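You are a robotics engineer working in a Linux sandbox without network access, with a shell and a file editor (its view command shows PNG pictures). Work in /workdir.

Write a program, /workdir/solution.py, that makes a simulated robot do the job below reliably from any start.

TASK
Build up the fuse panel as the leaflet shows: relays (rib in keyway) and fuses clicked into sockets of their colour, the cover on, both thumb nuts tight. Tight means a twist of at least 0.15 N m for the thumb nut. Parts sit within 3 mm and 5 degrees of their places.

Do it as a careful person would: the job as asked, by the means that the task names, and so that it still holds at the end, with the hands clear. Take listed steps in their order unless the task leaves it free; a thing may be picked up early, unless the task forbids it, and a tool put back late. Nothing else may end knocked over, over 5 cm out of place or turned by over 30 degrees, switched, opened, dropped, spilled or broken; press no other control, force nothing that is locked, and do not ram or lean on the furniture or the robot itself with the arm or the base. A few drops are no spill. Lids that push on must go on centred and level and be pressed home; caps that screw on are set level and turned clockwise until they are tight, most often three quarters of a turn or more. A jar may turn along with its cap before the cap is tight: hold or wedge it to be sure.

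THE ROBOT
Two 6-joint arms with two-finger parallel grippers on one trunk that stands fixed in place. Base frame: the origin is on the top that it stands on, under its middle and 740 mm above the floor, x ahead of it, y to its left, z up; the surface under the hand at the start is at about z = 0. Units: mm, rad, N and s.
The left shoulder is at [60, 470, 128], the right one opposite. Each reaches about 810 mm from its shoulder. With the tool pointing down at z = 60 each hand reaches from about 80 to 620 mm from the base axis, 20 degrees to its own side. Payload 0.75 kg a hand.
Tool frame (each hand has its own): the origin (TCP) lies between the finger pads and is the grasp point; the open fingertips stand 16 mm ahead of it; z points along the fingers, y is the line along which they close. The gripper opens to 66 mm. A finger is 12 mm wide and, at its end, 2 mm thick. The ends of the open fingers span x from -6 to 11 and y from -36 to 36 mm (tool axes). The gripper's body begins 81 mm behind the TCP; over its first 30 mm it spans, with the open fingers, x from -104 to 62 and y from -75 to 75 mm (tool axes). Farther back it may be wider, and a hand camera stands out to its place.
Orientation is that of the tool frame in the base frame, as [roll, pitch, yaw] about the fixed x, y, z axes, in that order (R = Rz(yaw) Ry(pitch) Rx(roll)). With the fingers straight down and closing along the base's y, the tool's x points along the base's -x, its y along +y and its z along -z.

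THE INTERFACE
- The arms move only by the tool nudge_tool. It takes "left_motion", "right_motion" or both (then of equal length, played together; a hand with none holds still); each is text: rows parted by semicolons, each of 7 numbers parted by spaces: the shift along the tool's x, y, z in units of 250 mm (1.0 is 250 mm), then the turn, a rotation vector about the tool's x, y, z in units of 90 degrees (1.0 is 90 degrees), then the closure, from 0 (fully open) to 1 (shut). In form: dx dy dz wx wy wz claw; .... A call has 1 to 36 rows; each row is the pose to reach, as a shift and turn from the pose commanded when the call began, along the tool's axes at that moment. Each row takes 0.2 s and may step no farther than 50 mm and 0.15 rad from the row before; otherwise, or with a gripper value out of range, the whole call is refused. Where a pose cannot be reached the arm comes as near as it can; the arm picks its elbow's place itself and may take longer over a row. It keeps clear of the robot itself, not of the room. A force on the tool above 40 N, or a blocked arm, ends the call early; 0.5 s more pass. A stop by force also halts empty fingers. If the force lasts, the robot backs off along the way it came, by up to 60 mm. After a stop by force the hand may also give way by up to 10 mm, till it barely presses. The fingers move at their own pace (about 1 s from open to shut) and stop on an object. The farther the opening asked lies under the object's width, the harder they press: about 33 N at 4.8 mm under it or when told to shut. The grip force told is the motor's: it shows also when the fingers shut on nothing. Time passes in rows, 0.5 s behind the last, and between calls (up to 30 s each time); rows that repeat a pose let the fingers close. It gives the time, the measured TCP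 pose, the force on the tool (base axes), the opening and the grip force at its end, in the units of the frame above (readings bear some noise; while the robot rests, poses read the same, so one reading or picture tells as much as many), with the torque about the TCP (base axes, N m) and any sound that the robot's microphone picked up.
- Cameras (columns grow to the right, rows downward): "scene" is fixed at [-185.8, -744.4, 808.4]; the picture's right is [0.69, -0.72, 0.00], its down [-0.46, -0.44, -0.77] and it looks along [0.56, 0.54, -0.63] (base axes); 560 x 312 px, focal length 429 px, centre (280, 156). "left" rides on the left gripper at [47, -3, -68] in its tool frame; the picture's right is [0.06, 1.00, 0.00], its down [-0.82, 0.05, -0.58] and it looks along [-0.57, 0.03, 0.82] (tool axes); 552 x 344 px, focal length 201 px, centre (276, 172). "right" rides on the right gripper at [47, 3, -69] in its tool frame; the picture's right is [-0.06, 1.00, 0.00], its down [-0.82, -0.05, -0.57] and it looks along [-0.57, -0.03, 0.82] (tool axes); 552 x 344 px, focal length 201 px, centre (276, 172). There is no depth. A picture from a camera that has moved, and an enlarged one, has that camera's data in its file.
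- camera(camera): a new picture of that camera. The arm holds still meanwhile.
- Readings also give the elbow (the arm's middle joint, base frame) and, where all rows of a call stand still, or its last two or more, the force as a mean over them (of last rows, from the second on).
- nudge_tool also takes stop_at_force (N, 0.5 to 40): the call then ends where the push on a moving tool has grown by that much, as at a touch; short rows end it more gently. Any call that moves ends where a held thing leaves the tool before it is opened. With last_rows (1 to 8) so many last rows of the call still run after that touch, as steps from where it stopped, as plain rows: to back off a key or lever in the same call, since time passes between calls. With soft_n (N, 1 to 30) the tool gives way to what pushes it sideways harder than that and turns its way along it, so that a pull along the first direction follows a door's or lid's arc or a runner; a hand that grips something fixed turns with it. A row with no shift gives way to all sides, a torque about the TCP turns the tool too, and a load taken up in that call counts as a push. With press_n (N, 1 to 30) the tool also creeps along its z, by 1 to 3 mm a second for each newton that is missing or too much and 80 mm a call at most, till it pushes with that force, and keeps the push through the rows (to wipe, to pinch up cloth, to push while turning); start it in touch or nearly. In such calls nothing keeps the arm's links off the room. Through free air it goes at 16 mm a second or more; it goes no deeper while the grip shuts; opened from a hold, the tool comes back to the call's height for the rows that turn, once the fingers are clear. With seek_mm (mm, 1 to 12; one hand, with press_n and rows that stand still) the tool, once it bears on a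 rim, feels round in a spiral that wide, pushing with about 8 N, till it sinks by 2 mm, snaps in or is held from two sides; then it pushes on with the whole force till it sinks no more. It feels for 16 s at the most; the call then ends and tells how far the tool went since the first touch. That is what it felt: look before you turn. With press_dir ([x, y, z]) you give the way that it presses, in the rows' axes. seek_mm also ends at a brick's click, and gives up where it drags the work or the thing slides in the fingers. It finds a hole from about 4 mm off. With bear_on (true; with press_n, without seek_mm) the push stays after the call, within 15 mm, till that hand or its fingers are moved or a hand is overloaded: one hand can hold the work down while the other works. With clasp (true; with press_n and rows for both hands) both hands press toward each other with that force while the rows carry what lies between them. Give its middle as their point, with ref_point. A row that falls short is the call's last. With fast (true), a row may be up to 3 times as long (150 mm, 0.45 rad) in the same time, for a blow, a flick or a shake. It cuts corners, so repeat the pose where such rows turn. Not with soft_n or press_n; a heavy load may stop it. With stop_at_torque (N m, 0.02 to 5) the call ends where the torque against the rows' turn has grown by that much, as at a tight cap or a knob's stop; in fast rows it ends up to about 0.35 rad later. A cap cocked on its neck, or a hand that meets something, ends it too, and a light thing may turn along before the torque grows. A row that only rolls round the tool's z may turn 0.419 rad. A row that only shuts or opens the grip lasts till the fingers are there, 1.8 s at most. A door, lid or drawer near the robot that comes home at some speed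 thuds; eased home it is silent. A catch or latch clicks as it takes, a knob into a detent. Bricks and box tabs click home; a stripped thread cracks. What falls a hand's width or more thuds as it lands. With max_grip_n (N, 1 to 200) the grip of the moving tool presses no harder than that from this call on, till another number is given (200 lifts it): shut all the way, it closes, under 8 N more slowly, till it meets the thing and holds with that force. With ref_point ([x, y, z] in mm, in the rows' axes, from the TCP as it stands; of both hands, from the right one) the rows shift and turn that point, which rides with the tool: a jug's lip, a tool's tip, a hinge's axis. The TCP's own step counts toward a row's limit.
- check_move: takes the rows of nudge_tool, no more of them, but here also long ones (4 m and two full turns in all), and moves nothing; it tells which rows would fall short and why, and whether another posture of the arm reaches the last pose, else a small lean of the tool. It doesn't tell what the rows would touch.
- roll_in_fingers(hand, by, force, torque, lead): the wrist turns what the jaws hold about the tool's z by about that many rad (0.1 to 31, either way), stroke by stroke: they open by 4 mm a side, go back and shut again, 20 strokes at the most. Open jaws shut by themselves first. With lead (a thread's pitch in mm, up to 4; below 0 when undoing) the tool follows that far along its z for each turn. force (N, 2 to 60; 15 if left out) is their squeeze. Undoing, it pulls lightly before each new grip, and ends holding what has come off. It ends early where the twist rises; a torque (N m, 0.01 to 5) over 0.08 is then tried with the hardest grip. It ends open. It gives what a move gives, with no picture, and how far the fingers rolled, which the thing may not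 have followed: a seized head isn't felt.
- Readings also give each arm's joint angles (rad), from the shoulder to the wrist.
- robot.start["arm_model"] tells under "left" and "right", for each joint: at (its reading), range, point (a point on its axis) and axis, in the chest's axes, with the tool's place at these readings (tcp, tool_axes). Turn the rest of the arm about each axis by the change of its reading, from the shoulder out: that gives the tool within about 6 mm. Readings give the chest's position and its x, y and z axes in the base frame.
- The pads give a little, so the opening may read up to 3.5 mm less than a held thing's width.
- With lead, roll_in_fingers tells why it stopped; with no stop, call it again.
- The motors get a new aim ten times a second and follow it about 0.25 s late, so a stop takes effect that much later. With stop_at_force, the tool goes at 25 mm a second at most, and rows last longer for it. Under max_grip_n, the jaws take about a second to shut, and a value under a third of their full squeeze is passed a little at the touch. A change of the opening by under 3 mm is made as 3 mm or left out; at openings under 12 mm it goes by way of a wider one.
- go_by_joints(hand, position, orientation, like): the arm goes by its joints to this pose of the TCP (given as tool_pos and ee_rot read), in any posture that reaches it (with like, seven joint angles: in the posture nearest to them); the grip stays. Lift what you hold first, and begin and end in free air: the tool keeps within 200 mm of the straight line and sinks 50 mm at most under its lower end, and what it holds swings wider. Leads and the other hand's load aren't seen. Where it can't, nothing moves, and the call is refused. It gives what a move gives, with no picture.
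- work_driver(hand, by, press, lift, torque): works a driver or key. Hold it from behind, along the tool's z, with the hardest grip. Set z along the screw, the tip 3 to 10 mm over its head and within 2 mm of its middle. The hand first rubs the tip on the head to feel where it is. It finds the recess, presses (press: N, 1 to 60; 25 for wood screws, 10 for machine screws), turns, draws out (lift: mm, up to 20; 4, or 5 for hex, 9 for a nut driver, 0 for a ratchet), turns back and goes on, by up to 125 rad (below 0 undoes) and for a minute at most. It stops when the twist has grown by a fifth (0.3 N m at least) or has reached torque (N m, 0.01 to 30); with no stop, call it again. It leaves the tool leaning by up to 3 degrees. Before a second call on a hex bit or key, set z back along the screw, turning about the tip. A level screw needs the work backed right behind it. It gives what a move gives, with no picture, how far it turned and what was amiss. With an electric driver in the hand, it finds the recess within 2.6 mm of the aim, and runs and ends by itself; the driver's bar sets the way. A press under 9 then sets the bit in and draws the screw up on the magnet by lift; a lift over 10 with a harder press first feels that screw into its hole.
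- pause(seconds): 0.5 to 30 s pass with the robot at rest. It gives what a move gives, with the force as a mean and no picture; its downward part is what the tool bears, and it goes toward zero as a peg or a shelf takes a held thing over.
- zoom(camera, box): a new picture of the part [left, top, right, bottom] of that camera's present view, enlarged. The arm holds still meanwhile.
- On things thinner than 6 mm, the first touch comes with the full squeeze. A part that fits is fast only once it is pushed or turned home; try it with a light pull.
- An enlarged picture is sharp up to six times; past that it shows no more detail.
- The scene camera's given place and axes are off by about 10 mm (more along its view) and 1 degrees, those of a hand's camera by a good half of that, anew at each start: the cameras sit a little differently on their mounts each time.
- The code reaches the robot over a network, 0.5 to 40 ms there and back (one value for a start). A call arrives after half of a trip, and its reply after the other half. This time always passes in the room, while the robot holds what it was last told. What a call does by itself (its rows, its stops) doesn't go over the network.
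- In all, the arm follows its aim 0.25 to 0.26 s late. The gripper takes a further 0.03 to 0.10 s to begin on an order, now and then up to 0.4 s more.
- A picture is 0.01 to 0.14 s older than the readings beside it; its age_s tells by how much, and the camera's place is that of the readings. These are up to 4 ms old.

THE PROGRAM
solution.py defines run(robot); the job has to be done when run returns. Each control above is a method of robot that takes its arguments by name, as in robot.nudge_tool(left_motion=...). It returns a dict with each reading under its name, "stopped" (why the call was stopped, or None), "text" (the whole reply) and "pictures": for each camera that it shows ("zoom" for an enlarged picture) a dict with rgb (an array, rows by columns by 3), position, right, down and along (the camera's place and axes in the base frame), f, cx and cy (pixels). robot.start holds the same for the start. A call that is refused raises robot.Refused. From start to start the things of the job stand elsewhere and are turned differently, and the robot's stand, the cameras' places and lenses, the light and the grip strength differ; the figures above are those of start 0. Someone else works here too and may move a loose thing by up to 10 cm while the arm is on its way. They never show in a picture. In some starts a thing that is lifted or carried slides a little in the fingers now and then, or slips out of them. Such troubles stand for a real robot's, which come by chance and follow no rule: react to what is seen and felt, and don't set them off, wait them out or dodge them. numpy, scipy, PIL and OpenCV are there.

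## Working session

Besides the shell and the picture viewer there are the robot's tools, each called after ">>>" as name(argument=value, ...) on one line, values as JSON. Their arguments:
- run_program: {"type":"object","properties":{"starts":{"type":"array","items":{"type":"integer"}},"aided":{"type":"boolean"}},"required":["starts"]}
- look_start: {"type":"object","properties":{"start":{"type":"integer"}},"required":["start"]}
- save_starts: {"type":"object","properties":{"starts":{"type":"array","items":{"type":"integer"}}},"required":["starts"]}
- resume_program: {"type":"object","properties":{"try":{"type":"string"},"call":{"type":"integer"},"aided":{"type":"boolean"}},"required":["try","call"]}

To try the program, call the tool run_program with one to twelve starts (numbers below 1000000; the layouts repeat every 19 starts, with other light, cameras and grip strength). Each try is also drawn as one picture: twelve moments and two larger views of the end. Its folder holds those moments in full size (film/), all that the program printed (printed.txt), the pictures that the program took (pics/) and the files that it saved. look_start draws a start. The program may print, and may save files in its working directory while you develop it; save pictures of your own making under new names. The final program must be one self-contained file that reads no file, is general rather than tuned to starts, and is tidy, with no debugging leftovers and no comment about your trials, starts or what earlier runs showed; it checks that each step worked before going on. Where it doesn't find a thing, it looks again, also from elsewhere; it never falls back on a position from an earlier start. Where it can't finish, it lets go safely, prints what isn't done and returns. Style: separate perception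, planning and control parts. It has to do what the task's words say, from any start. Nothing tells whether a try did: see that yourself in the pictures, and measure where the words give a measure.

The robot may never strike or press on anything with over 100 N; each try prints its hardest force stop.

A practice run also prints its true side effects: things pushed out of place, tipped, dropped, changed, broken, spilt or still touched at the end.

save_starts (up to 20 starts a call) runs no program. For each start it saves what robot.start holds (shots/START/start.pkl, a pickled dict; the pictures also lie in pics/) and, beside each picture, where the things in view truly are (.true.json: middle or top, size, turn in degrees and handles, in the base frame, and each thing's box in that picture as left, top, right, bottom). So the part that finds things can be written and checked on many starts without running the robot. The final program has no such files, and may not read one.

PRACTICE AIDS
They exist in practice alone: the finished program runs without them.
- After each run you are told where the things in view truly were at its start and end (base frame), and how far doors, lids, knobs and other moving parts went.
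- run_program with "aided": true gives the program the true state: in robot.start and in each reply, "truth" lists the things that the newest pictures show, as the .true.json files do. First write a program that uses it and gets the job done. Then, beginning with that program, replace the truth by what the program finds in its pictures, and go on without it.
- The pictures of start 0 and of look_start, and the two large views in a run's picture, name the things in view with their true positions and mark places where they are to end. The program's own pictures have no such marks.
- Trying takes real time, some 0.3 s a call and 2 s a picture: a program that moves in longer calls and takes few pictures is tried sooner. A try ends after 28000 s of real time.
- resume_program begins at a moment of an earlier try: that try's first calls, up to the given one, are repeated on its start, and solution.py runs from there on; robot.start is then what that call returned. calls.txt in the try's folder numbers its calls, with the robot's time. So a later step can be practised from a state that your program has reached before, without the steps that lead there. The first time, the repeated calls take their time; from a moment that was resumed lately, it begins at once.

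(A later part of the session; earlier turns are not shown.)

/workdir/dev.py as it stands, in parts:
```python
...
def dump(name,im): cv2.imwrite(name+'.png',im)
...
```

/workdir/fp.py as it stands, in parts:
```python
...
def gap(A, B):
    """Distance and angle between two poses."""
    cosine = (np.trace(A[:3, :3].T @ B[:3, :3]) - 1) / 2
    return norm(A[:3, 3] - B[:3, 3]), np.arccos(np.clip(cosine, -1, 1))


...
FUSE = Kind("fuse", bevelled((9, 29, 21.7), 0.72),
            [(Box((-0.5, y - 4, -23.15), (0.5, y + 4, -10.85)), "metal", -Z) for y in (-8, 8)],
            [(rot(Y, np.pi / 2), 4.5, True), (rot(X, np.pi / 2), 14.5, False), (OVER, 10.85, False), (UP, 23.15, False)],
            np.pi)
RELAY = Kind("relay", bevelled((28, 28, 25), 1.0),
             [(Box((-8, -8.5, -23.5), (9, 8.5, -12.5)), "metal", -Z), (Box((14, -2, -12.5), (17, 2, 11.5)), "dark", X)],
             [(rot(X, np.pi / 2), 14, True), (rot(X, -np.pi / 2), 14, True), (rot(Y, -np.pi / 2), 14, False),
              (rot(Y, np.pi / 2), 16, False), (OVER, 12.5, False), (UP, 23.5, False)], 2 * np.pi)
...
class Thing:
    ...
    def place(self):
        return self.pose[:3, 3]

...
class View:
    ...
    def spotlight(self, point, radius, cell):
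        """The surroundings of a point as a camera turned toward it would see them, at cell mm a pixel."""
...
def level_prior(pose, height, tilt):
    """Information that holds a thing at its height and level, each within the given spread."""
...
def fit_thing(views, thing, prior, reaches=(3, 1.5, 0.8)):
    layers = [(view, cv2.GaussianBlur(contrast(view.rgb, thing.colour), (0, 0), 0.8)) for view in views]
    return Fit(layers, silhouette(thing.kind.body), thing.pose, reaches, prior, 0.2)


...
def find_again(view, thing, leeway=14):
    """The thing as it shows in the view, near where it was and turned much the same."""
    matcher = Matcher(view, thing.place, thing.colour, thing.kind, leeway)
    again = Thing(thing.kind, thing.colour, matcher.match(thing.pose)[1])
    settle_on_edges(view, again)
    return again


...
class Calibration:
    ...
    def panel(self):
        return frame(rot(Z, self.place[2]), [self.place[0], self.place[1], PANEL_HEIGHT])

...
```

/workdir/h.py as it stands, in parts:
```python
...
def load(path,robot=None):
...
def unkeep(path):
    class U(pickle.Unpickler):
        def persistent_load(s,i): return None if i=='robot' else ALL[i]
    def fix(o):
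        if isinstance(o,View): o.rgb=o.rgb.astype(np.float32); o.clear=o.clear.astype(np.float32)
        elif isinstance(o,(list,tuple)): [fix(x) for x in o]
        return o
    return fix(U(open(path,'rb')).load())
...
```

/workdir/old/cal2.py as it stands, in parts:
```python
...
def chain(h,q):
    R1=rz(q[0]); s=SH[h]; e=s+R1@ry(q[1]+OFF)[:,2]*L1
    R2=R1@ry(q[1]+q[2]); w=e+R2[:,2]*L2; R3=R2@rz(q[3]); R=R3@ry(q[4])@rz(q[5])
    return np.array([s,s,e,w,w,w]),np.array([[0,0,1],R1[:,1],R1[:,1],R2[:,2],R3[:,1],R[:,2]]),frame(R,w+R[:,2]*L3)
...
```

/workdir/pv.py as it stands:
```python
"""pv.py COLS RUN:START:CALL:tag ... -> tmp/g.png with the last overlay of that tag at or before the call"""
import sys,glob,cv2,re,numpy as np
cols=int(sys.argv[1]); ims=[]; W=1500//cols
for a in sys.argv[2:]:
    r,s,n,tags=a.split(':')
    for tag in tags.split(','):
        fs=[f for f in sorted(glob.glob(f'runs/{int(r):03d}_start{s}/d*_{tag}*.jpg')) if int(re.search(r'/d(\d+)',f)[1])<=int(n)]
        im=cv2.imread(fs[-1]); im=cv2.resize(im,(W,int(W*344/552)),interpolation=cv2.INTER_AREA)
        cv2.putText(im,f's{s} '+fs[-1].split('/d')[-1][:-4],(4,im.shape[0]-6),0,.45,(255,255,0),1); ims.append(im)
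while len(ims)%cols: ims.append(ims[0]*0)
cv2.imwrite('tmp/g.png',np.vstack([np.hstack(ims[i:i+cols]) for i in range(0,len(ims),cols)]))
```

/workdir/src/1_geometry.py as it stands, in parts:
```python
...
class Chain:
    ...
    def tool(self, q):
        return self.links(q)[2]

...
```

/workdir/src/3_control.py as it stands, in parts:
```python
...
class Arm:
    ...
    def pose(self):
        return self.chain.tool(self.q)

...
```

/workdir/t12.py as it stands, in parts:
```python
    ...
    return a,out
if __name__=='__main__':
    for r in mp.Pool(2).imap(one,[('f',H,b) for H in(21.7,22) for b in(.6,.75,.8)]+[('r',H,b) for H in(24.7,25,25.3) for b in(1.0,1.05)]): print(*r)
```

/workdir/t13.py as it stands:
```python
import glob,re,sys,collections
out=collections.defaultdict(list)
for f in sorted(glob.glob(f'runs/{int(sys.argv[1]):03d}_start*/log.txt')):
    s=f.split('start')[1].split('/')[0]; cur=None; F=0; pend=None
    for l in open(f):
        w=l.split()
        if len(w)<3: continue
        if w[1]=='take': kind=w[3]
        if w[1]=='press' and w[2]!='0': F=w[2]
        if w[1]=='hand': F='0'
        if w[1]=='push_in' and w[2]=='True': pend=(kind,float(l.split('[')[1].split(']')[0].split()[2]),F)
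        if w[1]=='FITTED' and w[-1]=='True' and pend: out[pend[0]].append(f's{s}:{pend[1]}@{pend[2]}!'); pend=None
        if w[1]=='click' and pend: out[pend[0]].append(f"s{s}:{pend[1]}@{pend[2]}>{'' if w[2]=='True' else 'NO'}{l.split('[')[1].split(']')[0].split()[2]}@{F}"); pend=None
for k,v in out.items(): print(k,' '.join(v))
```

```bash
cd /workdir; for s in 0 2; do grep -a -E "take|TRIAL|hand|TROUBLE" runs/032_start$s/log.txt | cut -c1-230; done
```

```text
170  take yellow fuse [174.  86.   5.] right cost 0.6 open 43 tilt 0 -> [ 430. -200.    4.]
189  take yellow fuse [ 430. -200.    4.] right cost 0.6 open 43 tilt 49 -> yellow fuse in row 3, place 4 from the right
209   hand 0.77 [-0.7 -0.2  1.3] [ 0.  -0.6  0. ]
223   TRIAL 0 0 [-1.1  0.4 17.2] [-0.5  0.9 15. ] F[0 0 1] [-0.5  0.6 12.4] F[ 0 -2  1] [-0.5  0.3 10.8] F[-1  0  1] [-0.6  0.9  9.7] F[0 1 4]
230   hand 0.79 [0. 0. 0.] [0. 0. 0.]
244   TRIAL 1 0 [ 1.3  0.3 16.4] [ 1.2 -0.7 14.8] F[ 1 -2  1] [ 1.4  0.1 12.8] F[-1  1  2] [ 1.8 -0.6 10.3] F[1 1 1] [ 0.9 -0.4  9.4] F[-1 -4  2]
251   hand 0.80 [-0.2  0.  -0.1] [0.  2.5 0. ]
263   TRIAL -1 0 [-1.2 -0.1 16.8] [-1.2 -0.3 13.1] F[-1 -4  1] [-0.8  0.8 13.4] F[0 1 1] [-0.7  0.4 11.1] F[0 0 1] [-0.8 -0.   9.6] F[-1 -1  3]
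270   hand 0.77 [ 0.1  0.  -0.2] [0.  0.3 0. ]
282   TRIAL 1.7 0 [ 1.   0.4 17.2] [ 1.6  0.  15.4] F[0 1 0] [ 1.7 -0.6 13.2] F[0 0 1] [ 1.8 -0.1 10.9] F[-1  0  1] [ 1.3  0.6 10.2] F[-2  0  4]
289   hand 0.77 [-0.3  0.   0.1] [0.  3.1 0. ]
300   TRIAL -1.7 0 [-2.1  0.6 16.9] [-1.9 -0.4 14.8] F[-1  1  1] [-1.8 -0.5 13.5] F[ 0 -3  0] [-1.9  0.4 11.1] F[ 0 -4  0] [-0.9  0.7 10.2] F[-1 -1  4]
307   hand 0.79 [ 0.2  0.  -0.1] [ 0.  -0.2  0. ]
314   TRIAL 2.4 0 [ 2.1 -0.3 17.1] [ 2.  -0.1 15.1] F[ 0 -1  1] [ 1.7  0.3 14.2] F[0 0 1] [ 1.5 -0.4 11.2] F[0 0 1] [ 1.6 -0.2 10.3] F[-2 -3  3]
321   hand 0.77 [0. 0. 0.] [0. 0. 0.]
330   TRIAL -2.4 0 [-2.8  0.5 16.6] [-2.7  0.3 15.8] F[ 0 -1  1] [-2.7  0.4 13.4] F[0 0 1] [-3.   0.4 10.7] F[0 1 1] [-2.   0.9  9.9] F[0 1 2]
337   hand 0.79 [0.2 0.  0.1] [ 0. -3.  0.]
350   TRIAL 3.2 0 [ 3.6 -0.3 17.3] [ 3.2  1.1 14.7] F[0 1 1] [ 3.   1.1 13.2] F[0 0 2] [ 3.6 -0.  11.7] F[0 0 2] [ 3.8  0.2 11.5] F[-2  0  6]
357   hand 0.75 [0. 0. 0.] [0.  0.3 0. ]
368   TRIAL -3.2 0 [-3.2 -0.2 16.7] [-3.3  0.5 14.6] F[0 1 2] [-3.2  0.4 12.7] F[ 0 -2  1] [-2.8  0.2 10.7] F[ 0 -2  1] [-2.5  0.2 10.2] F[0 1 3]
375   hand 0.78 [0. 0. 0.] [0. 0. 0.]
383   TRIAL 0 1 [ 0.6  0.9 16.9] [ 0.7  1.2 15.2] F[0 0 2] [ 0.8  1.6 13.1] F[1 1 2] [ 0.9  1.2 10.7] F[0 0 3] [0.8 0.8 9.5] F[-1 -1  6]
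390   hand 0.77 [-0.2  0.  -0.1] [0.  2.7 0. ]
400   TRIAL 0 -1 [-0.3 -1.4 16.8] [-0.8 -0.9 14.5] F[0 2 1] [ 0.2 -0.8 14.4] F[ 0 -3  1] [ 0.5 -0.6 11.8] F[ 1 -1  1] [0.8 0.1 9.8] F[-1  0  2]
407   hand 0.76 [-0.2  0.  -0.1] [0.  2.8 0. ]
419   TRIAL 0 1.7 [-0.4  1.7 16.6] [-0.6  3.2 15.1] F[-1  0  2] [ 0.1  2.1 13.9] F[-1  0  1] [ 0.3  1.9 11.8] F[ 0 -3  1] [ 0.9  2.6 12. ] F[ 0 -3  4]
426   hand 0.75 [0. 0. 0.] [0. 0. 0.]
438   TRIAL 0 -1.7 [ 0.8 -1.5 17.3] [-0.1 -1.4 14.6] F[0 0 1] [-0.2 -1.4 13.6] F[ 0 -2  1] [-0.4 -1.1 11. ] F[-1 -1  2] [-0.3 -0.8 10.4] F[-1  1  2]
445   hand 0.75 [0. 0. 0.] [0. 0. 0.]
459   TRIAL 0 2.4 [ 0.7  1.3 17.3] [ 0.2  3.  14.3] F[ 0 -3  2] [ 0.5  2.4 12.8] F[-1  1  2] [ 0.1  2.5 11.3] F[ 0 -3  4] [ 0.3  2.4 11.7] F[-3 -7  7]
466   hand 0.75 [0. 0. 0.] [0. 0. 0.]
474   TRIAL 0 -2.4 [ 0.5 -2.7 16.8] [ 0.6 -2.7 15.6] F[ 0 -3  1] [ 0.1 -1.4 13.1] F[ 0 -2  1] [ 0.  -1.5 11.2] F[1 1 1] [-0.1 -1.6  9.8] F[-1  1  3]
481   hand 0.78 [-0.1  0.  -0. ] [0. 1. 0.]
493   TRIAL 0 3.2 [-0.1  2.4 16.5] [ 0.5  4.3 15.8] F[-1  0  2] [ 0.7  4.2 15.7] F[-3 -1  6] [ 0.8  4.3 15.9] F[-2 -3  9]
500   hand 0.78 [0. 0. 0.] [0. 0. 0.]
510   TRIAL 0 -3.2 [-0.2 -3.8 16.6] [ 0.4 -3.4 14.8] F[-1  1  2] [ 0.7 -3.3 14.1] F[ 0 -2  0] [ 0.6 -3.  12.2] F[ 0 -4  2] [ 0.7 -2.  10.8] F[1 2 3]
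517   hand 0.78 [0. 0. 0.] [0. 0. 0.]
531   TRIAL 0 0 [-0.9 -1.2 14.7] [ 1.7  0.5 14.3] F[-1 -3  0] [ 2.2  0.7 14.1] F[ 0 -1  0] [ 2.1  0.9 11.6] F[0 0 1] [ 1.   0.9 10.4] F[-1  1  4]
171  take yellow fuse [456. 550.   5.] left cost 0.6 open 43 tilt 49 -> yellow fuse in row 3, place 4 from the right
175   TROUBLE the yellow fuse does not lie as expected [456.07 550.49   4.52]
176  take yellow fuse [456. 550.   5.] left cost 0.7 open 43 tilt 43 -> yellow fuse in row 3, place 4 from the right
198   hand 0.71 [ 3.2  0.2 -1.1] [0. 0. 0.]
206   TRIAL 0 0 [-0.3  0.5 16.8] [-0.5  0.  13.5] F[0 2 1] [-0.5 -0.4 13.4] F[0 1 1] [-0.5 -0.6 10.5] F[ 0 -1  2] [-0.3 -0.3  9.6] F[-1  1  4]
213   hand 0.70 [0.  0.  0.1] [ 0.  -2.2  0. ]
222   TRIAL 1 0 [ 1.  -0.2 16.8] [ 0.7 -1.4 14.9] F[1 0 1] [ 1.  -0.4 13.5] F[ 0 -1  2] [ 1.1  0.1 10.8] F[0 2 2] [ 1.  -0.6 10.3] F[-2  2  4]
229   hand 0.70 [0. 0. 0.] [0.  0.4 0. ]
242   TRIAL -1 0 [-0.8 -0.8 17.3] [-1.3 -0.2 15. ] F[0 1 0] [-1.9 -1.2 12. ] F[ 0 -2  1] [-1.4 -0.9 11.3] F[-1 -1  1] [-0.8 -1.   9.6] F[-1  1  4]
249   hand 0.70 [0.2 0.  0.1] [ 0.  -2.7  0. ]
260   TRIAL 1.7 0 [ 2.1  0.  16.6] [ 1.5 -0.6 15.2] F[-1  0  2] [ 1.3 -0.4 13.5] F[0 2 1] [ 1.2 -0.8 10.8] F[-1 -1  2] [ 1.2 -0.4  9.9] F[-3  6  4]
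267   hand 0.72 [-0.   0.  -0.1] [0.  1.2 0. ]
277   TRIAL -1.7 0 [-1.9 -0.5 16.7] [-2.2 -1.1 15. ] F[0 0 2] [-2.3 -1.2 13.7] F[ 0 -1  2] [-2.1 -1.3 11.4] F[0 0 2] [-1.1 -0.8 10.3] F[ 1 -1  3]
284   hand 0.72 [0.1 0.  0.2] [ 0. -3.  0.]
295   TRIAL 2.4 0 [ 2.1  0.1 17.4] [ 2.2 -0.9 14.5] F[0 1 1] [ 2.2 -1.3 13.5] F[0 0 1] [ 2.1 -1.3 11.7] F[0 0 3] [ 2.4 -1.1 11.1] F[-1  2  6]
302   hand 0.70 [-0.1  0.  -0.3] [0. 3. 0.]
315   TRIAL -2.4 0 [-3.  -0.6 17.2] [-3.5 -0.1 14.4] F[0 3 0] [-2.3 -1.  13.1] F[0 0 1] [-1.8 -0.5 11.4] F[ 1 -1  2] [-1.2 -0.9 11. ] F[1 0 4]
322   hand 0.73 [0. 0. 0.] [0.  0.2 0. ]
331   TRIAL 3.2 0 [ 3.   0.3 16.5] [ 2.3 -1.6 15.4] F[0 0 1] [ 2.6 -0.5 12.1] F[-1  0  2] [ 2.5 -0.3 10.9] F[-2  1  4] [ 2.7 -0.9 10.5] F[-2  3  7]
338   hand 0.69 [-0.3  0.  -0.3] [0.  3.7 0. ]
351   TRIAL -3.2 0 [-3.6 -0.4 17.8] [-3.5 -1.  14.7] F[0 2 0] [-3.4 -0.6 12.6] F[0 0 1] [-2.5 -1.  11.6] F[1 0 2] [-1.3 -1.3 10.9] F[1 1 4]
358   hand 0.73 [0.  0.  0.1] [ 0.  -0.6  0. ]
365   TRIAL 0 1 [-0.5  1.2 16.6] [ 0.   1.3 14.3] F[-1  0  1] [-0.4  0.8 13.1] F[ 0 -2  2] [-0.6  0.2 10.9] F[-1  0  1] [-0.6  0.1  9.8] F[-1  2  5]
372   hand 0.71 [ 0.2  0.  -0.1] [ 0.  -2.7  0. ]
381   TRIAL 0 -1 [ 0.  -1.  17.1] [-0.7 -1.6 13.9] F[ 0 -2  0] [-0.5 -1.8 12.8] F[0 1 3] [-0.2 -1.9 12.5] F[-1  0  4] [-0.2 -2.5 12.3] F[-2  1  6]
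388   hand 0.72 [0. 0. 0.] [0.  0.3 0. ]
396   TRIAL 0 1.7 [-0.2  1.5 17.3] [-0.6  1.4 13.8] F[0 4 0] [-0.4  1.  12.4] F[-1 -1  1] [-0.8  0.7 10.7] F[0 0 2] [-0.6  0.3 10. ] F[-1  2  4]
403   hand 0.72 [ 0.4  0.  -0. ] [ 0.  -2.5  0. ]
411   TRIAL 0 -1.7 [-0.5 -2.1 16.9] [ 0.6 -2.  14.7] F[1 0 2] [ 0.5 -1.7 13.8] F[0 1 2] [ 0.4 -1.5 11.8] F[-2  2  4] [ 0.9 -1.4 11.6] F[-1  1  6]
418   hand 0.72 [-0.2  0.  -0. ] [0.  1.2 0. ]
431   TRIAL 0 2.4 [-0.   2.8 17. ] [ 0.1  1.9 14.5] F[ 0 -1  1] [ 0.1  2.1 12.8] F[0 2 1] [ 0.1  1.1 10.6] F[ 0 -1  2] [-0.1  1.1  9.9] F[-2  0  3]
438   hand 0.71 [ 0.4  0.  -0. ] [ 0. -1.  0.]
451   TRIAL 0 -2.4 [ 0.3 -2.  16.2] [-0.2 -3.1 14.8] F[-1 -1  1] [-0.1 -3.  13. ] F[-1  0  1] [ 0.  -2.7 12.2] F[-2  2  6] [ 0.5 -2.9 12.3] F[-2  3 10]
458   hand 0.72 [-0.6  0.   0.2] [0. 1. 0.]
466   TRIAL 0 3.2 [-0.3  3.2 16.7] [-0.2  2.3 14.7] F[0 0 1] [-1.2  2.2 12.7] F[ 0 -1  2] [-0.4  1.7 11.6] F[0 0 2] [-0.9  1.2 10.2] F[-2 -2  4]
473   hand 0.71 [ 0.4  0.  -0. ] [ 0.  -2.5  0. ]
482   TRIAL 0 -3.2 [ 0.1 -3.8 16.8] [ 0.2 -3.4 15.3] F[0 3 4] [ 0.2 -2.6 12.1] F[0 2 4] [-0.  -2.9 12.2] F[-1  5  6] [ 0.6 -3.1 12.3] F[-3  5  9]
489   hand 0.70 [-0.4  0.   0. ] [0.  1.9 0. ]
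501   TRIAL 0 0 [-0.2 -0.9 17. ] [-0.4 -0.3 14.4] F[-1 -1  3] [-0.4 -1.  12.3] F[0 3 0] [-0.1 -0.8 10.2] F[-1  1  3] [-0.3 -0.9  9.8] F[-1  1  4]
```

```bash
cd /workdir; rm -rf runs/032*/pics
grep -a -n -m1 "take blue fuse \[6" runs/030_start4/log.txt; awk '/take blue fuse \[6/{f=1} f' runs/030_start4/log.txt | head -70 | cut -c1-190; python3 t13.py 30 | cut -c1-1800
```

```text
549:1157  take blue fuse [612. 201.   4.] left cost 2.0 open 48 tilt 20 -> [410.  40.   4.]
1157  take blue fuse [612. 201.   4.] left cost 2.0 open 48 tilt 20 -> [410.  40.   4.]
1160   hover 0.26 [ 0.   2.7 -0.7] [-1.  -0.1  0. ]
1160   TROUBLE the blue fuse does not lie as expected [611.83 201.3    4.49]
1161 == advance sim 1652 wall 1689
1164   update 1.8s ['blf 0.84 [611 201   4]'] missing []
1164 == advance sim 1657 wall 1694
1164  take blue fuse [611. 201.   4.] left cost 2.1 open 48 tilt 20 -> [410.  40.   4.]
1167   hover 0.84 [ 0.  -0.8  0.1] [-0.3 -0.  -0. ]
1168    settle x0 [-0.4  0.2 -0.6] F [ 0.4 -0.3  1.2]
1169    settle x0 [-0.1  0.4 -0.4] F [ 0.9 -0.3  0.6]
1171   TROUBLE the fingers missed the blue fuse [611.64 200.82   4.48]
1172 == advance sim 1674 wall 1714
1175   update 3.3s ['blf 0.88 [603 192   4]'] missing []
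1175 == advance sim 1676 wall 1719
1175  take blue fuse [603. 192.   4.] left cost 2.5 open 48 tilt 38 -> [130. 200.   4.]
1178   hover 0.83 [ 0.  -0.4 -0.8] [-0.4 -0.   0. ]
1179    settle x0 [ 0.   0.5 -0.2] F [ 0.  -1.6  1.8]
1180    settle x0 [-0.3 -0.4 -0.3] F [1.4 0.6 1.7]
1182   TROUBLE the fingers missed the blue fuse [602.63 190.91   4.46]
1183 == advance sim 1693 wall 1741
1186   update 1.5s ['blf 0.85 [598 187   4]'] missing []
1186 == advance sim 1695 wall 1744
1186  take blue fuse [598. 187.   4.] left cost 2.7 open 48 tilt 38 -> [130. 140.   4.]
1189   hover 0.54 [ 0.   3.4 -0.9] [-2.5 -0.1 -0. ]
1192    settle x2 [ 0.  -0.3 -0.7] F [-2.4  1.7  1.5]
1197    settle x4 [ 0.4 -1.   0.4] F [ 3.1 -1.9 -1. ]
1199   TROUBLE the fingers missed the blue fuse [595.09 188.01   4.49]
1200 == advance sim 1719 wall 1767
1204   update 2.1s ['blf 0.91 [595 179   4]'] missing []
1204 == advance sim 1729 wall 1775
1204  take blue fuse [595. 179.   4.] left cost 4.6 open 48 tilt 38 -> [130. 200.   4.]
1207   hover 0.82 [ 0.  -0.2 -0.6] [-0.6 -0.   0. ]
1208    settle x0 [ 0.2  0.4 -0.1] F [0.2 1.1 0.7]
1212    settle x3 [1.  0.1 0.1] F [ 0.6 -0.4 -0.2]
1214   TROUBLE the fingers missed the blue fuse [594.66 178.7    4.47]
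1215 == advance sim 1749 wall 1799
1218   update 1.4s ['blf 0.81 [591 174   4]'] missing []
1218 == advance sim 1752 wall 1803
1218  take blue fuse [591. 174.   4.] left cost 5.2 open 48 tilt 38 -> [130. 140.   4.]
1221   hover 0.61 [ 0.  4. -1.] [-2.7 -0.  -0. ]
1224    settle x2 [0.7 0.  0.4] F [-0.4  0.1 -1.1]
1228    settle x3 [-0.1 -0.1  0. ] F [-1.   0.9 -0.7]
1230   TROUBLE the fingers missed the blue fuse [586.97 175.91   4.48]
1231 == advance sim 1775 wall 1825
1234   update 1.1s ['blf 0.87 [587 166   5]'] missing []
1234 == advance sim 1781 wall 1831
1234  take blue fuse [587. 166.   5.] left cost 4.7 open 48 tilt 38 -> [130. 200.   4.]
1237   hover 0.83 [ 0.  -0.7  0.1] [-0.8 -0.  -0. ]
1241    settle x3 [ 0.8 -0.5  0.7] F [ 0.6  0.4 -1.1]
1245    settle x3 [ 0.5 -0.4  0. ] F [ 0.2 -0.2  1.4]
1247   TROUBLE the fingers missed the blue fuse [587.98 165.59   4.49]
1248 == advance sim 1803 wall 1853
1251   update 1.2s ['blf 0.82 [584 162   5]'] missing []
1251 == advance sim 1806 wall 1856
1254   update 0.9s ['yef 0.92 [390 284   5]'] missing []
1254 == advance sim 1810 wall 1861
1254  take yellow fuse [390. 284.   5.] left cost 5.5 open 39 tilt 20 -> [410.  40.   4.]
1257   hover 0.89 [-0.  -0.3 -1.1] [-0.2  0.  -0. ]
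1258    settle x0 [ 0.2 -0.2 -0.8] F [-0.1 -0.1  2. ]
1263    settle x4 [-0.3  0.2 -1.1] F [ 0.6 -0.3 -1.8]
1265   width 33.0
1269    settle x2 [ 1.  -0.3 -0.8] F [-2.5  3.6  0.2]
1272 == advance sim 1842 wall 1898
1272  take yellow fuse [410.  40.   4.] left cost 0.9 open 43 tilt 43 -> yellow fuse in row 3, place 4 from the right
1276   hover 0.87 [ 0.  -1.5 -0.5] [-0.9  0.  -0. ]
1279    settle x2 [ 1.1 -0.2  0. ] F [-1.4  0.7 -1.1]
1282    settle x2 [ 0.2  0.3 -0.6] F [-0.3  0.3 -1.3]
1284   width 27.9
1289   hand 0.78 [ 0.3 -0.5  0.4] [ 0.2  1.4 -0.1]
1290   labels 124 0.86 [-0.3 -0.3  0.1] [-0.   0.   0.1]
relay s0:5.8@22>-5.4@28 s0:5.1@16>-6.4@28 s0:5.6@22>-5.8@28 s0:5.0@22>-4.3@28 s0:4.7@16>-5.7@28 s1:8.6@22>NO3.@37 s1:5.5@16>-6.8@33 s1:4.8@16>-6.7@33 s1:7.7@22>NO2.9@37 s1:4.7@16>-6.5@33 s1:4.1@16>-6.2@28 s1:7.0@22>NO2.8@37 s1:5.1@16>-7.2@33 s2:4.3@16>-7.@28 s2:3.6@10>-5.4@22 s2:4.0@10>-6.5@28 s2:5.7@16>-6.6@28 s2:3.5@16>-5.8@22 s3:4.6@16>-6.6@33 s3:4.1@16>-6.3@28 s3:4.9@16>-6.8@28 s3:4.1@16>-4.8@22 s3:4.1@16>-5.9@28 s4:3.9@16>-6.4@28 s4:5.5@16>-5.6@28 s4:4.1@16>-7.1@28 s4:4.9@16>-6.5@28 s4:4.8@22>-6.2@28 s5:4.7@16>-6.4@28 s5:3.9@16>-6.2@28 s5:5.4@10>-6.2@28 s5:4.6@16>-5.7@28 s5:4.0@16>-5.9@28 s6:3.4@16>-5.4@28 s6:3.9@16>-6.@33 s6:4.4@10>-5.6@33 s6:4.8@16>-6.4@28 s6:5.4@10>-6.2@28 s7:5.1@16>-6.5@33 s7:5.2@16>-6.4@28 s7:4.6@16>-5.5@28 s7:5.2@16>-5.7@33 s7:4.6@16>-6.6@33
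fuse s0:5.8@16>-6.1@37 s0:5.4@16>-6.2@33 s0:4.9@16>-5.1@28 s0:5.4@22>-4.4@28 s0:4.3@16>-5.8@28 s0:4.2@16>-5.7@28 s0:3.1@16>-5.4@33 s0:4.2@16>-4.9@28 s0:5.4@16>-6.3@28 s0:5.9@10>-6.@28 s0:4.7@22>-4.9@28 s0:3.9@16>-6.6@28 s1:5.7@16>-4.9@28 s1:5.7@16>-6.1@28 s1:6.1@10>-6.4@33 s1:5.4@22>-6.1@28 s1:4.3@22>-6.4@33 s2:5.3@22>-5.4@28 s2:5.7@22>-4.8@28 s2:4.2@22>-5.3@22 s2:5.7@16>-6.@33 s2:5.4@16>-5.3@28 s2:5.1@16>-5.5@22 s2:4.2@22>-5.1@28 s2:4.8@16>-6.1@28 s2:3.9@16>-6.@28 s2:4.9@16>-5.@28 s2:5.1@22>-6.1@33 s2:5.6@16>-5.3@22 s3:5.3@16>-6.7@37 s3:6.3@22>-5.4@28 s3:6.1@22>-5.8@28 s3:3.3@16>-5.9@28 s3:5.1@16>-5.4@28 s3:4.3@22>-6.3@33 s3:5.9@22>-6.1@28 s3:4.5@16>-5.9@33 s3:1.3@22! s3:6.3@22>-5.@28 s3:5.1@16>-5.6@28 s4:5.9@16>-6.2@33 s4:5.6@16>-6.1@33 s4:4.3@16>-6.3@28 s4:5.4@16>-5.6@28 s4:5.1@16>-5.1@28 s4:6.4@22>-5.6@22 s4:4.2@22>-5.8@33 s4:4.0@22>-5.9@33 s4:6.1@16>-5.8@33 s4:5.5@16>-6.2@28 s4:5.3@16>-5.9@37 s5:6.6@22>-5.5@28 s5:5.5@16>-6.2@28 s5:3.8@22>-6.@28 s5:5.2@16>-6.4@28 s5:4.9@16>-5.8@28 s5:5.4@16>-6.4@33 s5:5.3@16>-6.3@33 s5:5.8@16>-5.6@33 s5:4.1@22>-5.6@37 s5:5.8@16>-5.5@28 s5:5.6@16>-6.@28 s6:5.4@16>-5.8@28 s6:-7.5@22>NO-18.7@37 s6:4.3@16>-5.8@33 s7:4.5@16>-6.5@37 s7:5.0@16>-6.4@37 s7:4.5@22>-5.4@28 s7:6.6@22>-5.1@22 s7:4.3@22>-5.2@22 s7:4.6@22>-5.3@28 s7:4.5@16>-5.@37 s7:8.7@22>NO-22.6@37
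```

```bash
cd /workdir; export OMP_NUM_THREADS=1 OPENBLAS_NUM_THREADS=1; python3 pv.py 3 30:4:1167:update,hover 30:4:1178:update,hover 30:4:1189:hover 30:4:1237:hover; python3 - <<'E'
from h import *
job,n=load('runs/030_start4/state1164.pkl')
for a in job.arms: print(a.side,np.degrees(a.offsets).round(2),a.mount_error.round(3))
print(job.scene.panel[:3,3])
S=unkeep('runs/030_start4/sends.pkl')
for r in S:
    if 1165<=r[0]<=1183:
        a=[x for x in job.arms if x.side==r[1]][0]; print(r[0],a.chain.tool(r[3]+r[6])[:3,3].round(1),r[3].round(2),r[4])
E
grep -a -E "^11(6[5-9]|7[0-2]) " runs/030_start4/calls.txt | cut -c1-200
```

```text
left [-1.34  0.39  0.39  4.19  0.23  1.78] [-5.27  3.43 -2.77 -0.01  0.    0.01]
right [-1.2  -0.36  0.6   3.7   0.41 -2.59] [-5.2   5.47 -3.1   0.    0.01  0.  ]
[270.44 -47.04  34.  ]
1165 [600.3 201.1  59. ] [-0.41  0.72  1.05 -0.19  1.02 -2.84] [-4.5  1.5 -0.1]
1166 [600.7 200.8  58.7] [-0.41  0.73  1.05 -0.19  1.01 -2.84] [-4.3  1.1  0.1]
1168 [601.4 200.9  28.3] [-0.41  0.76  1.08 -0.19  0.95 -2.83] [ 0.4 -0.3  1.2]
1169 [601.7 201.1  16.6] [-0.41  0.78  1.1  -0.19  0.92 -2.83] [ 0.9 -0.3  0.6]
1170 [602.1 200.8  16.2] [-0.41  0.78  1.1  -0.2   0.91 -2.83] [-4.   1.5  3.4]
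1171 [601.6 201.4  15. ] [-0.4   0.78  1.1  -0.2   0.92 -2.83] [-3.8  0.7  0.2]
1172 [602.9 202.4  50.4] [-0.4   0.75  1.03 -0.19  1.02 -2.85] [ 0.3  0.3 -2. ]
1173 [596.7 234.  125. ] [-0.35  0.84  0.59 -0.2   1.57 -2.38] [-5.9  1.7 -1.3]
1176 [589.1 193.7  50.8] [-0.4   0.57  1.46 -0.45  0.5  -2.6 ] [ 5.3 -2.7 -1.1]
1177 [589.  193.8  51. ] [-0.4   0.57  1.46 -0.46  0.49 -2.6 ] [ 5.2 -1.8 -1.8]
1179 [590.5 193.2  25.5] [-0.4   0.61  1.48 -0.51  0.42 -2.55] [ 0.  -1.6  1.8]
1180 [590.2 192.3  14.8] [-0.4   0.63  1.49 -0.54  0.4  -2.51] [1.4 0.6 1.7]
1181 [590.7 192.9  14.5] [-0.4   0.63  1.49 -0.54  0.39 -2.51] [-3.7  0.4  3.3]
1182 [590.4 193.2  13.3] [-0.4   0.63  1.49 -0.53  0.39 -2.52] [-0.9  1.   0.9]
1183 [589.3 193.9  49.1] [-0.4   0.57  1.47 -0.45  0.48 -2.6 ] [ 0.7 -0.2 -2.4]
1165 1666.2 s nudge_tool
1166 1667.1 s nudge_tool
1167 1667.1 s zoom
1168 1668.3 s nudge_tool
1169 1669.2 s nudge_tool
1170 1670.6 s nudge_tool
1171 1671.9 s nudge_tool
1172 1673.5 s nudge_tool
```

View /workdir/tmp/g.png

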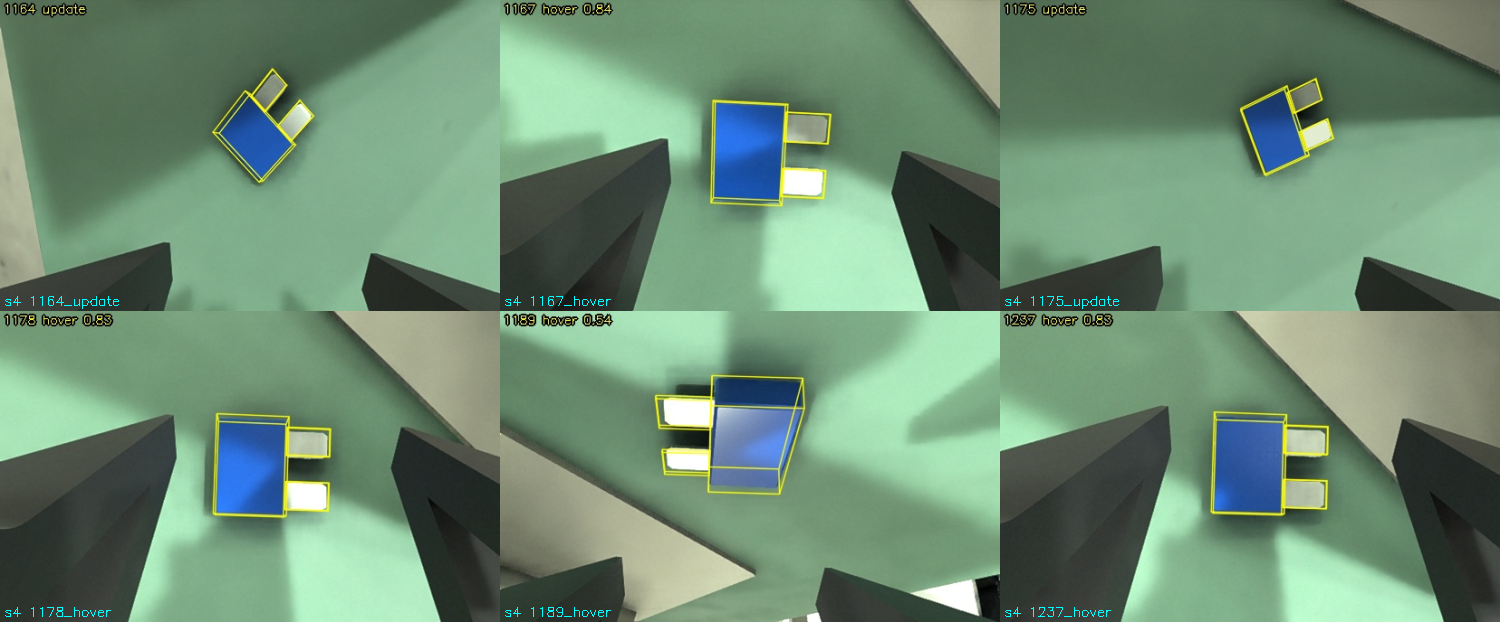

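```bash
cd /workdir; export OMP_NUM_THREADS=1 OPENBLAS_NUM_THREADS=1; cat > t14.py <<'E'
from h import *
import multiprocessing as mp
def one(f):
    view,thing=unkeep(f)
    if thing.kind not in(FUSE,RELAY) or thing.place[2]>20: return
    thing.pose[2,3]=4.5 if thing.kind is FUSE else 14
    t=find_again(view,thing)
    if t.score<.7: return
    spot=view.spotlight(t.place,t.kind.radius+12,0.2)
    fit=fit_thing([spot],t,level_prior(t.pose,10,0.003),(1.5,1,.6))
    sh=np.array([60,470 if '_L' in f else 0,0])
    T=view.tool; side='L' if view.pose[:3,3]@T[:3,1]-T[:3,3]@T[:3,1]<0 else 'R'
    q=view.read
    reach=305.9*np.sin(q[1]+.196)+300*np.sin(q[1]+q[2])
    return f.split('start')[1].replace('/hov','_')[:-4],t.kind.name[0]+t.colour[:2],t.place[:2].round(),reach,np.degrees(np.arccos(-T[2,2])),fit.pose[2,3]-t.place[2],fit.share,q
if __name__=='__main__':
    fs=[f for s in range(8) for f in sorted(glob.glob(f'runs/030_start{s}/hov*.pkl'))[:60]]
    R=[r for r in mp.Pool(2).map(one,fs) if r]; pickle.dump(R,open('tmp/t14.pkl','wb'))
    for s in range(8):
        print(s,' '.join(f'{r[1][0]}{r[3]:.0f}:{r[5]:.1f}' for r in sorted(R,key=lambda r:r[3]) if r[0].startswith(f'{s}_') and r[6]>.7))
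E
python3 t14.py
```

```text
0 r281:0.8 f300:1.1 f384:1.2 f385:0.4 f385:0.9 f385:0.7 f386:1.0 f406:0.7 f415:2.4 f420:0.3 r425:-1.9 r426:-1.3 r426:-0.6 r427:-0.8 f444:-1.3 f451:-0.0 f453:-0.4 f455:-0.0 f485:-1.1 r496:1.2 f504:1.9 f510:1.4 f530:1.2 r537:0.8 r538:-1.0 f550:-0.5 r559:0.4 f565:0.2 f581:1.5
1 r224:1.1 f257:0.1 f277:-0.3 r286:0.4 f286:0.0 f299:-0.2 f300:-0.5 f302:-0.0 f308:-0.8 r323:0.2 f449:0.4 r482:0.1 r528:0.0 r534:-0.2 r571:0.0 r594:-0.7
2 r267:0.4 f277:0.3 f277:0.1 f278:0.0 f279:0.2 f279:0.6 f280:-0.1 r314:0.7 r314:0.7 r320:-0.7 f320:0.2 f323:-0.0 f335:-1.1 r367:-1.7 f380:0.3 f387:-1.4 r388:0.2 f403:-2.0 f462:-2.0 r474:-1.7 f485:0.0 f490:-0.7 f502:0.4 f547:0.4 f550:0.2 f569:-0.2
3 r214:1.2 f234:0.0 f235:-0.2 f236:-0.3 f236:-0.3 f236:-0.1 f236:-0.3 f238:-0.5 f238:-0.4 f238:0.1 f238:0.0 f238:-0.2 f276:-1.0 f293:-0.3 f309:0.6 r317:-0.4 f329:-1.6 f338:-0.6 f339:-0.1 f341:-0.1 f372:-0.1 f398:-0.2 r407:-0.4 r408:0.4 f410:-0.6 f410:-0.3 f421:-0.5 f434:-0.7 r523:-1.1 r549:-0.5 r550:-0.3 r550:-0.2 r550:-1.5
4 r210:0.9 f238:0.6 f281:-2.6 f304:-0.4 f304:-0.4 f304:-0.6 f305:-0.6 f305:-0.7 f305:-0.2 f312:0.1 r318:1.4 f344:-0.9 f379:-0.2 f391:-1.0 f440:-2.1 f446:0.5 f458:-5.6 f459:-2.0 f464:-5.7 f470:-4.5 f470:-5.4 f472:-0.1 f473:-4.9 f476:-5.2 f478:-5.6 f480:-4.7 r509:-0.1 r510:-0.8 r511:0.1 r511:-0.2 r511:0.0 f516:-3.2 f516:-3.0 f522:-3.2 f522:-3.4 f528:-3.5 f530:-3.5 f535:-3.4 f537:-3.8 f545:-3.9 r551:-3.6 f552:-3.3 f559:-2.7 f565:0.7
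5 r239:2.0 f289:2.3 r290:0.2 r290:0.1 f308:-1.8 r324:3.8 f344:-0.2 f344:-0.2 f344:0.0 f346:0.2 f349:0.2 f349:0.2 f366:-0.6 f370:0.4 f391:0.4 f419:0.3 f437:-0.2 f456:0.5 f480:-3.0 r489:0.0 r490:-0.7 r490:-0.0 r498:-2.1 f516:-0.2 f523:1.2 r533:-2.3 f545:0.5 f580:-0.6 f584:-0.5
6 r250:1.5 r286:0.3 f333:2.9 f415:0.3 r450:0.2 r450:0.2 r451:0.4 r452:-0.3 r461:1.7 r581:2.1
7 r239:0.4 f256:-0.3 f256:-0.5 r289:-0.2 f298:-0.9 f305:0.2 f323:0.0 f325:0.6 r332:1.4 f345:0.7 f378:0.7 f430:-0.6 r451:1.8 f481:1.0 f508:-1.1 f519:1.0 r542:-0.2 f561:-0.6
```

```bash
cd /workdir; export OMP_NUM_THREADS=1 OPENBLAS_NUM_THREADS=1; cat > t15.py <<'E'
from h import *
import multiprocessing as mp
L=fp.likeness
def one(f):
    view,thing=unkeep(f)
    if thing.kind not in(FUSE,RELAY) or thing.place[2]>20: return
    out=[]
    for v in(1,.6,.4):
        fp.likeness=lambda rgb,c,vivid=1: L(rgb,c,max(v,.75) if c=='green' else v)
        t=find_again(view,thing); d,a=gap(t.pose,thing.pose); out+=[t.score,d,np.degrees(a)]
    return f,t.kind.name[0]+t.colour[:2],np.array(out)
if __name__=='__main__':
    fs=[f for s in range(8) for f in sorted(glob.glob(f'runs/030_start{s}/hov*.pkl'))[:(30 if s==3 else 60)]]+glob.glob('runs/032*/hov*.pkl')
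    R=[r for r in mp.Pool(2).map(one,fs) if r]; pickle.dump(R,open('tmp/t15.pkl','wb'))
    print(len(R),np.median([r[2] for r in R],0),np.mean([r[2] for r in R],0))
    for r in R:
        if r[2][::3].min()<.55: print(r[0][5:-4],r[1],r[2].round(2))
E
python3 t15.py
```

```text
262 [0.8  1.2  0.51 0.83 1.17 0.49 0.83 1.19 0.47] [0.74 1.75 0.89 0.78 1.74 0.82 0.78 1.74 0.83]
030_start0/hov0329 rbl [0.51 0.47 0.22 0.51 0.48 0.43 0.51 0.4  0.42]
030_start0/hov0401 rwh [0.18 1.42 0.13 0.18 1.42 0.13 0.18 1.42 0.13]
030_start2/hov0549 fye [0.48 3.78 0.09 0.58 3.91 0.53 0.61 3.95 0.58]
030_start2/hov0928 fgr [0.16 0.34 0.48 0.34 0.38 0.58 0.34 0.38 0.58]
030_start3/hov0538 for [0.26 1.65 0.42 0.43 1.69 0.26 0.49 1.73 0.21]
030_start3/hov0610 fye [0.11 0.52 0.32 0.28 0.54 0.13 0.34 0.57 0.33]
030_start3/hov0617 for [0.26 1.28 0.2  0.41 1.29 0.2  0.47 1.29 0.08]
030_start3/hov0624 fye [0.15 0.87 1.43 0.32 0.9  1.54 0.39 0.88 1.52]
030_start3/hov0652 for [0.26 1.43 0.09 0.43 1.49 0.16 0.5  1.52 0.12]
030_start3/hov0672 fye [0.13 0.27 0.92 0.28 0.29 0.71 0.34 0.29 0.83]
030_start3/hov0679 for [0.32 1.83 0.4  0.48 1.8  0.17 0.55 1.83 0.2 ]
030_start3/hov0706 fye [0.12 0.86 0.31 0.29 0.9  0.49 0.34 0.89 0.36]
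030_start3/hov0713 for [0.27 1.8  0.61 0.43 1.75 0.19 0.51 1.77 0.19]
030_start3/hov0720 fye [0.13 0.64 0.42 0.3  0.68 0.32 0.37 0.68 0.38]
030_start3/hov0749 for [0.3  1.5  0.17 0.46 1.53 0.22 0.54 1.55 0.22]
030_start3/hov0756 fye [0.1  0.79 1.52 0.28 0.85 1.62 0.33 0.86 1.63]
030_start4/hov1160 fbl [0.22 2.82 1.54 0.53 2.91 0.46 0.69 2.82 1.8 ]
030_start4/hov1189 fbl [0.49 3.37 4.46 0.67 3.34 4.19 0.7  3.34 4.22]
030_start5/hov0137 rbl [-0.75 21.09  0.   -0.75 21.09  0.   -0.75 21.09  0.  ]
030_start6/hov0445 fgr [-0.54 23.33  0.   -0.54 23.33  0.   -0.54 23.33  0.  ]
030_start6/hov0577 fgr [0.31 0.12 0.5  0.41 0.21 0.55 0.41 0.21 0.55]
030_start6/hov0859 fgr [0.36 1.   1.51 0.46 0.93 1.7  0.46 0.93 1.7 ]
030_start6/hov0958 fgr [0.28 0.16 0.41 0.38 0.21 0.29 0.38 0.21 0.29]
030_start6/hov1024 fgr [0.24 0.36 0.39 0.35 0.4  0.23 0.35 0.4  0.23]
030_start7/hov0133 rbl [-0.8 29.6  0.  -0.8 29.6  0.  -0.8 29.6  0. ]
030_start7/hov0147 rwh [0.54 1.24 0.43 0.54 1.24 0.43 0.54 1.24 0.43]
032_start2/hov0175 fye [0.47 4.04 0.09 0.56 4.21 2.23 0.6  4.21 1.96]
```

```bash
cd /workdir; export OMP_NUM_THREADS=1 OPENBLAS_NUM_THREADS=1; grep -a -E "take .* relay|push_in|hand " runs/030_start1/log.txt | head -32 | cut -c1-150; python3 hf.py s1_hand0152 s1_hand0223 s1_hand0290 s1_hand0364 s1_hand0442 s1_hand0565
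```

```text
131  take purple relay [157. 266.  14.] right cost 1.3 open 45 tilt 49 -> purple relay in row 1, place 3 from the right
152   hand 0.82 [0.3 0.1 0. ] [-6.4 -0.  -0.7]
160   push_in True [0.  0.9 8.6] [ 0.2 -0.1  0.5] z0 60.8
204  take purple relay [ 311. -102.   50.] right cost 0.3 open 45 tilt 0 -> purple relay in row 1, place 3 from the right
223   hand 0.89 [ 0.1 -0.8  1.1] [21.9  0.1 -0.2]
236   push_in True [0.2 1.9 5.5] [ 0.7 -0.1  0.5] z0 64.0
253  take white relay [429.  46.  14.] right cost 0.7 open 45 tilt 20 -> [ 130. -200.   14.]
274  take white relay [ 130. -200.   14.] right cost 0.7 open 45 tilt 49 -> white relay in row 1, place 2 from the right
290   hand 0.88 [ 0.1 -0.7  0.1] [ 0.6 -0.3 -0.2]
298   push_in True [ 0.3 -0.   4.8] [0.4 0.5 0.2] z0 59.2
332  take white relay [161.  43.  14.] right cost 0.5 open 45 tilt 0 -> [ 130. -160.   14.]
352  take white relay [ 130. -160.   14.] right cost 0.7 open 45 tilt 49 -> white relay in row 1, place 4 from the right
364   hand 0.97 [-0.1 -0.3  0.1] [-9.1  0.1  0.2]
379   push_in True [1.8 0.7 7.7] [ 0.  -0.1  0.8] z0 61.3
426  take white relay [311. -57.  50.] right cost 0.4 open 45 tilt 0 -> white relay in row 1, place 4 from the right
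442   hand 0.88 [ 0.  -1.2  2.4] [21.9 -0.1 -0.2]
451   push_in True [0.5 2.6 4.7] [ 0.7 -0.3  0.3] z0 62.7
470  take blue relay [210. 356.  14.] left cost 1.2 open 45 tilt 20 -> [ 130. -160.   14.]
488  take blue relay [ 130. -160.   14.] right cost 0.8 open 45 tilt 43 -> blue relay in row 1, place 5 from the right
505   hand 0.91 [ 0.  -0.   0.1] [-2.9 -0.1 -0.2]
515   push_in True [0.5 1.3 4.1] [0.4 0.1 0.3] z0 62.9
531  take blue relay [551. 239.  14.] left cost 3.7 open 50 tilt 20 -> [130. 180.  14.]
551  take blue relay [130. 180.  14.] right cost 1.9 open 45 tilt 49 -> blue relay in row 1, place 1 from the right
565   hand 0.82 [ 0.2 -1.6  0.6] [-9.4 -0.  -0.3]
575   push_in True [ 1.6 -0.9  7. ] [ 0.1 -0.1  0.4] z0 60.8
621  take blue relay [ 310. -190.   50.] right cost 0.3 open 45 tilt 0 -> blue relay in row 1, place 1 from the right
641   hand 0.89 [ 0.3 -1.   0.6] [19.7 -0.7  0.2]
649   push_in True [0.5 0.6 5.1] [ 0.5 -0.3  0.3] z0 64.3
681   hand 0.74 [-0.5 -0.7 -0.8] [-0.2  1.4 -0.3]
695   push_in True [-1.2 -1.8  5.7] [ 0.1  0.3 -0.3] z0 56.4
730   hand 0.87 [0.8 0.2 0.2] [-0.1  1.1 -0.4]
744   push_in True [0.6 0.7 5.7] [ 0.4  0.7 -0. ] z0 56.6
s1_hand0152 0.75 51 turn -0.4 [-1.1  0.  -1. ] 1.1s
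s1_hand0223 0.72 47 turn 25.8 [-1.3  0.  -0.8] 1.1s
s1_hand0290 0.68 42 turn 0.4 [ 0.7  0.  -0.6] 1.1s
s1_hand0364 0.79 56 turn -0.2 [-1.2  0.  -1. ] 1.1s
s1_hand0442 0.70 43 turn 25.8 [-2.3  0.  -2. ] 1.1s
s1_hand0565 0.75 51 turn 0.0 [ 0.2  0.  -1. ] 1.1s
```

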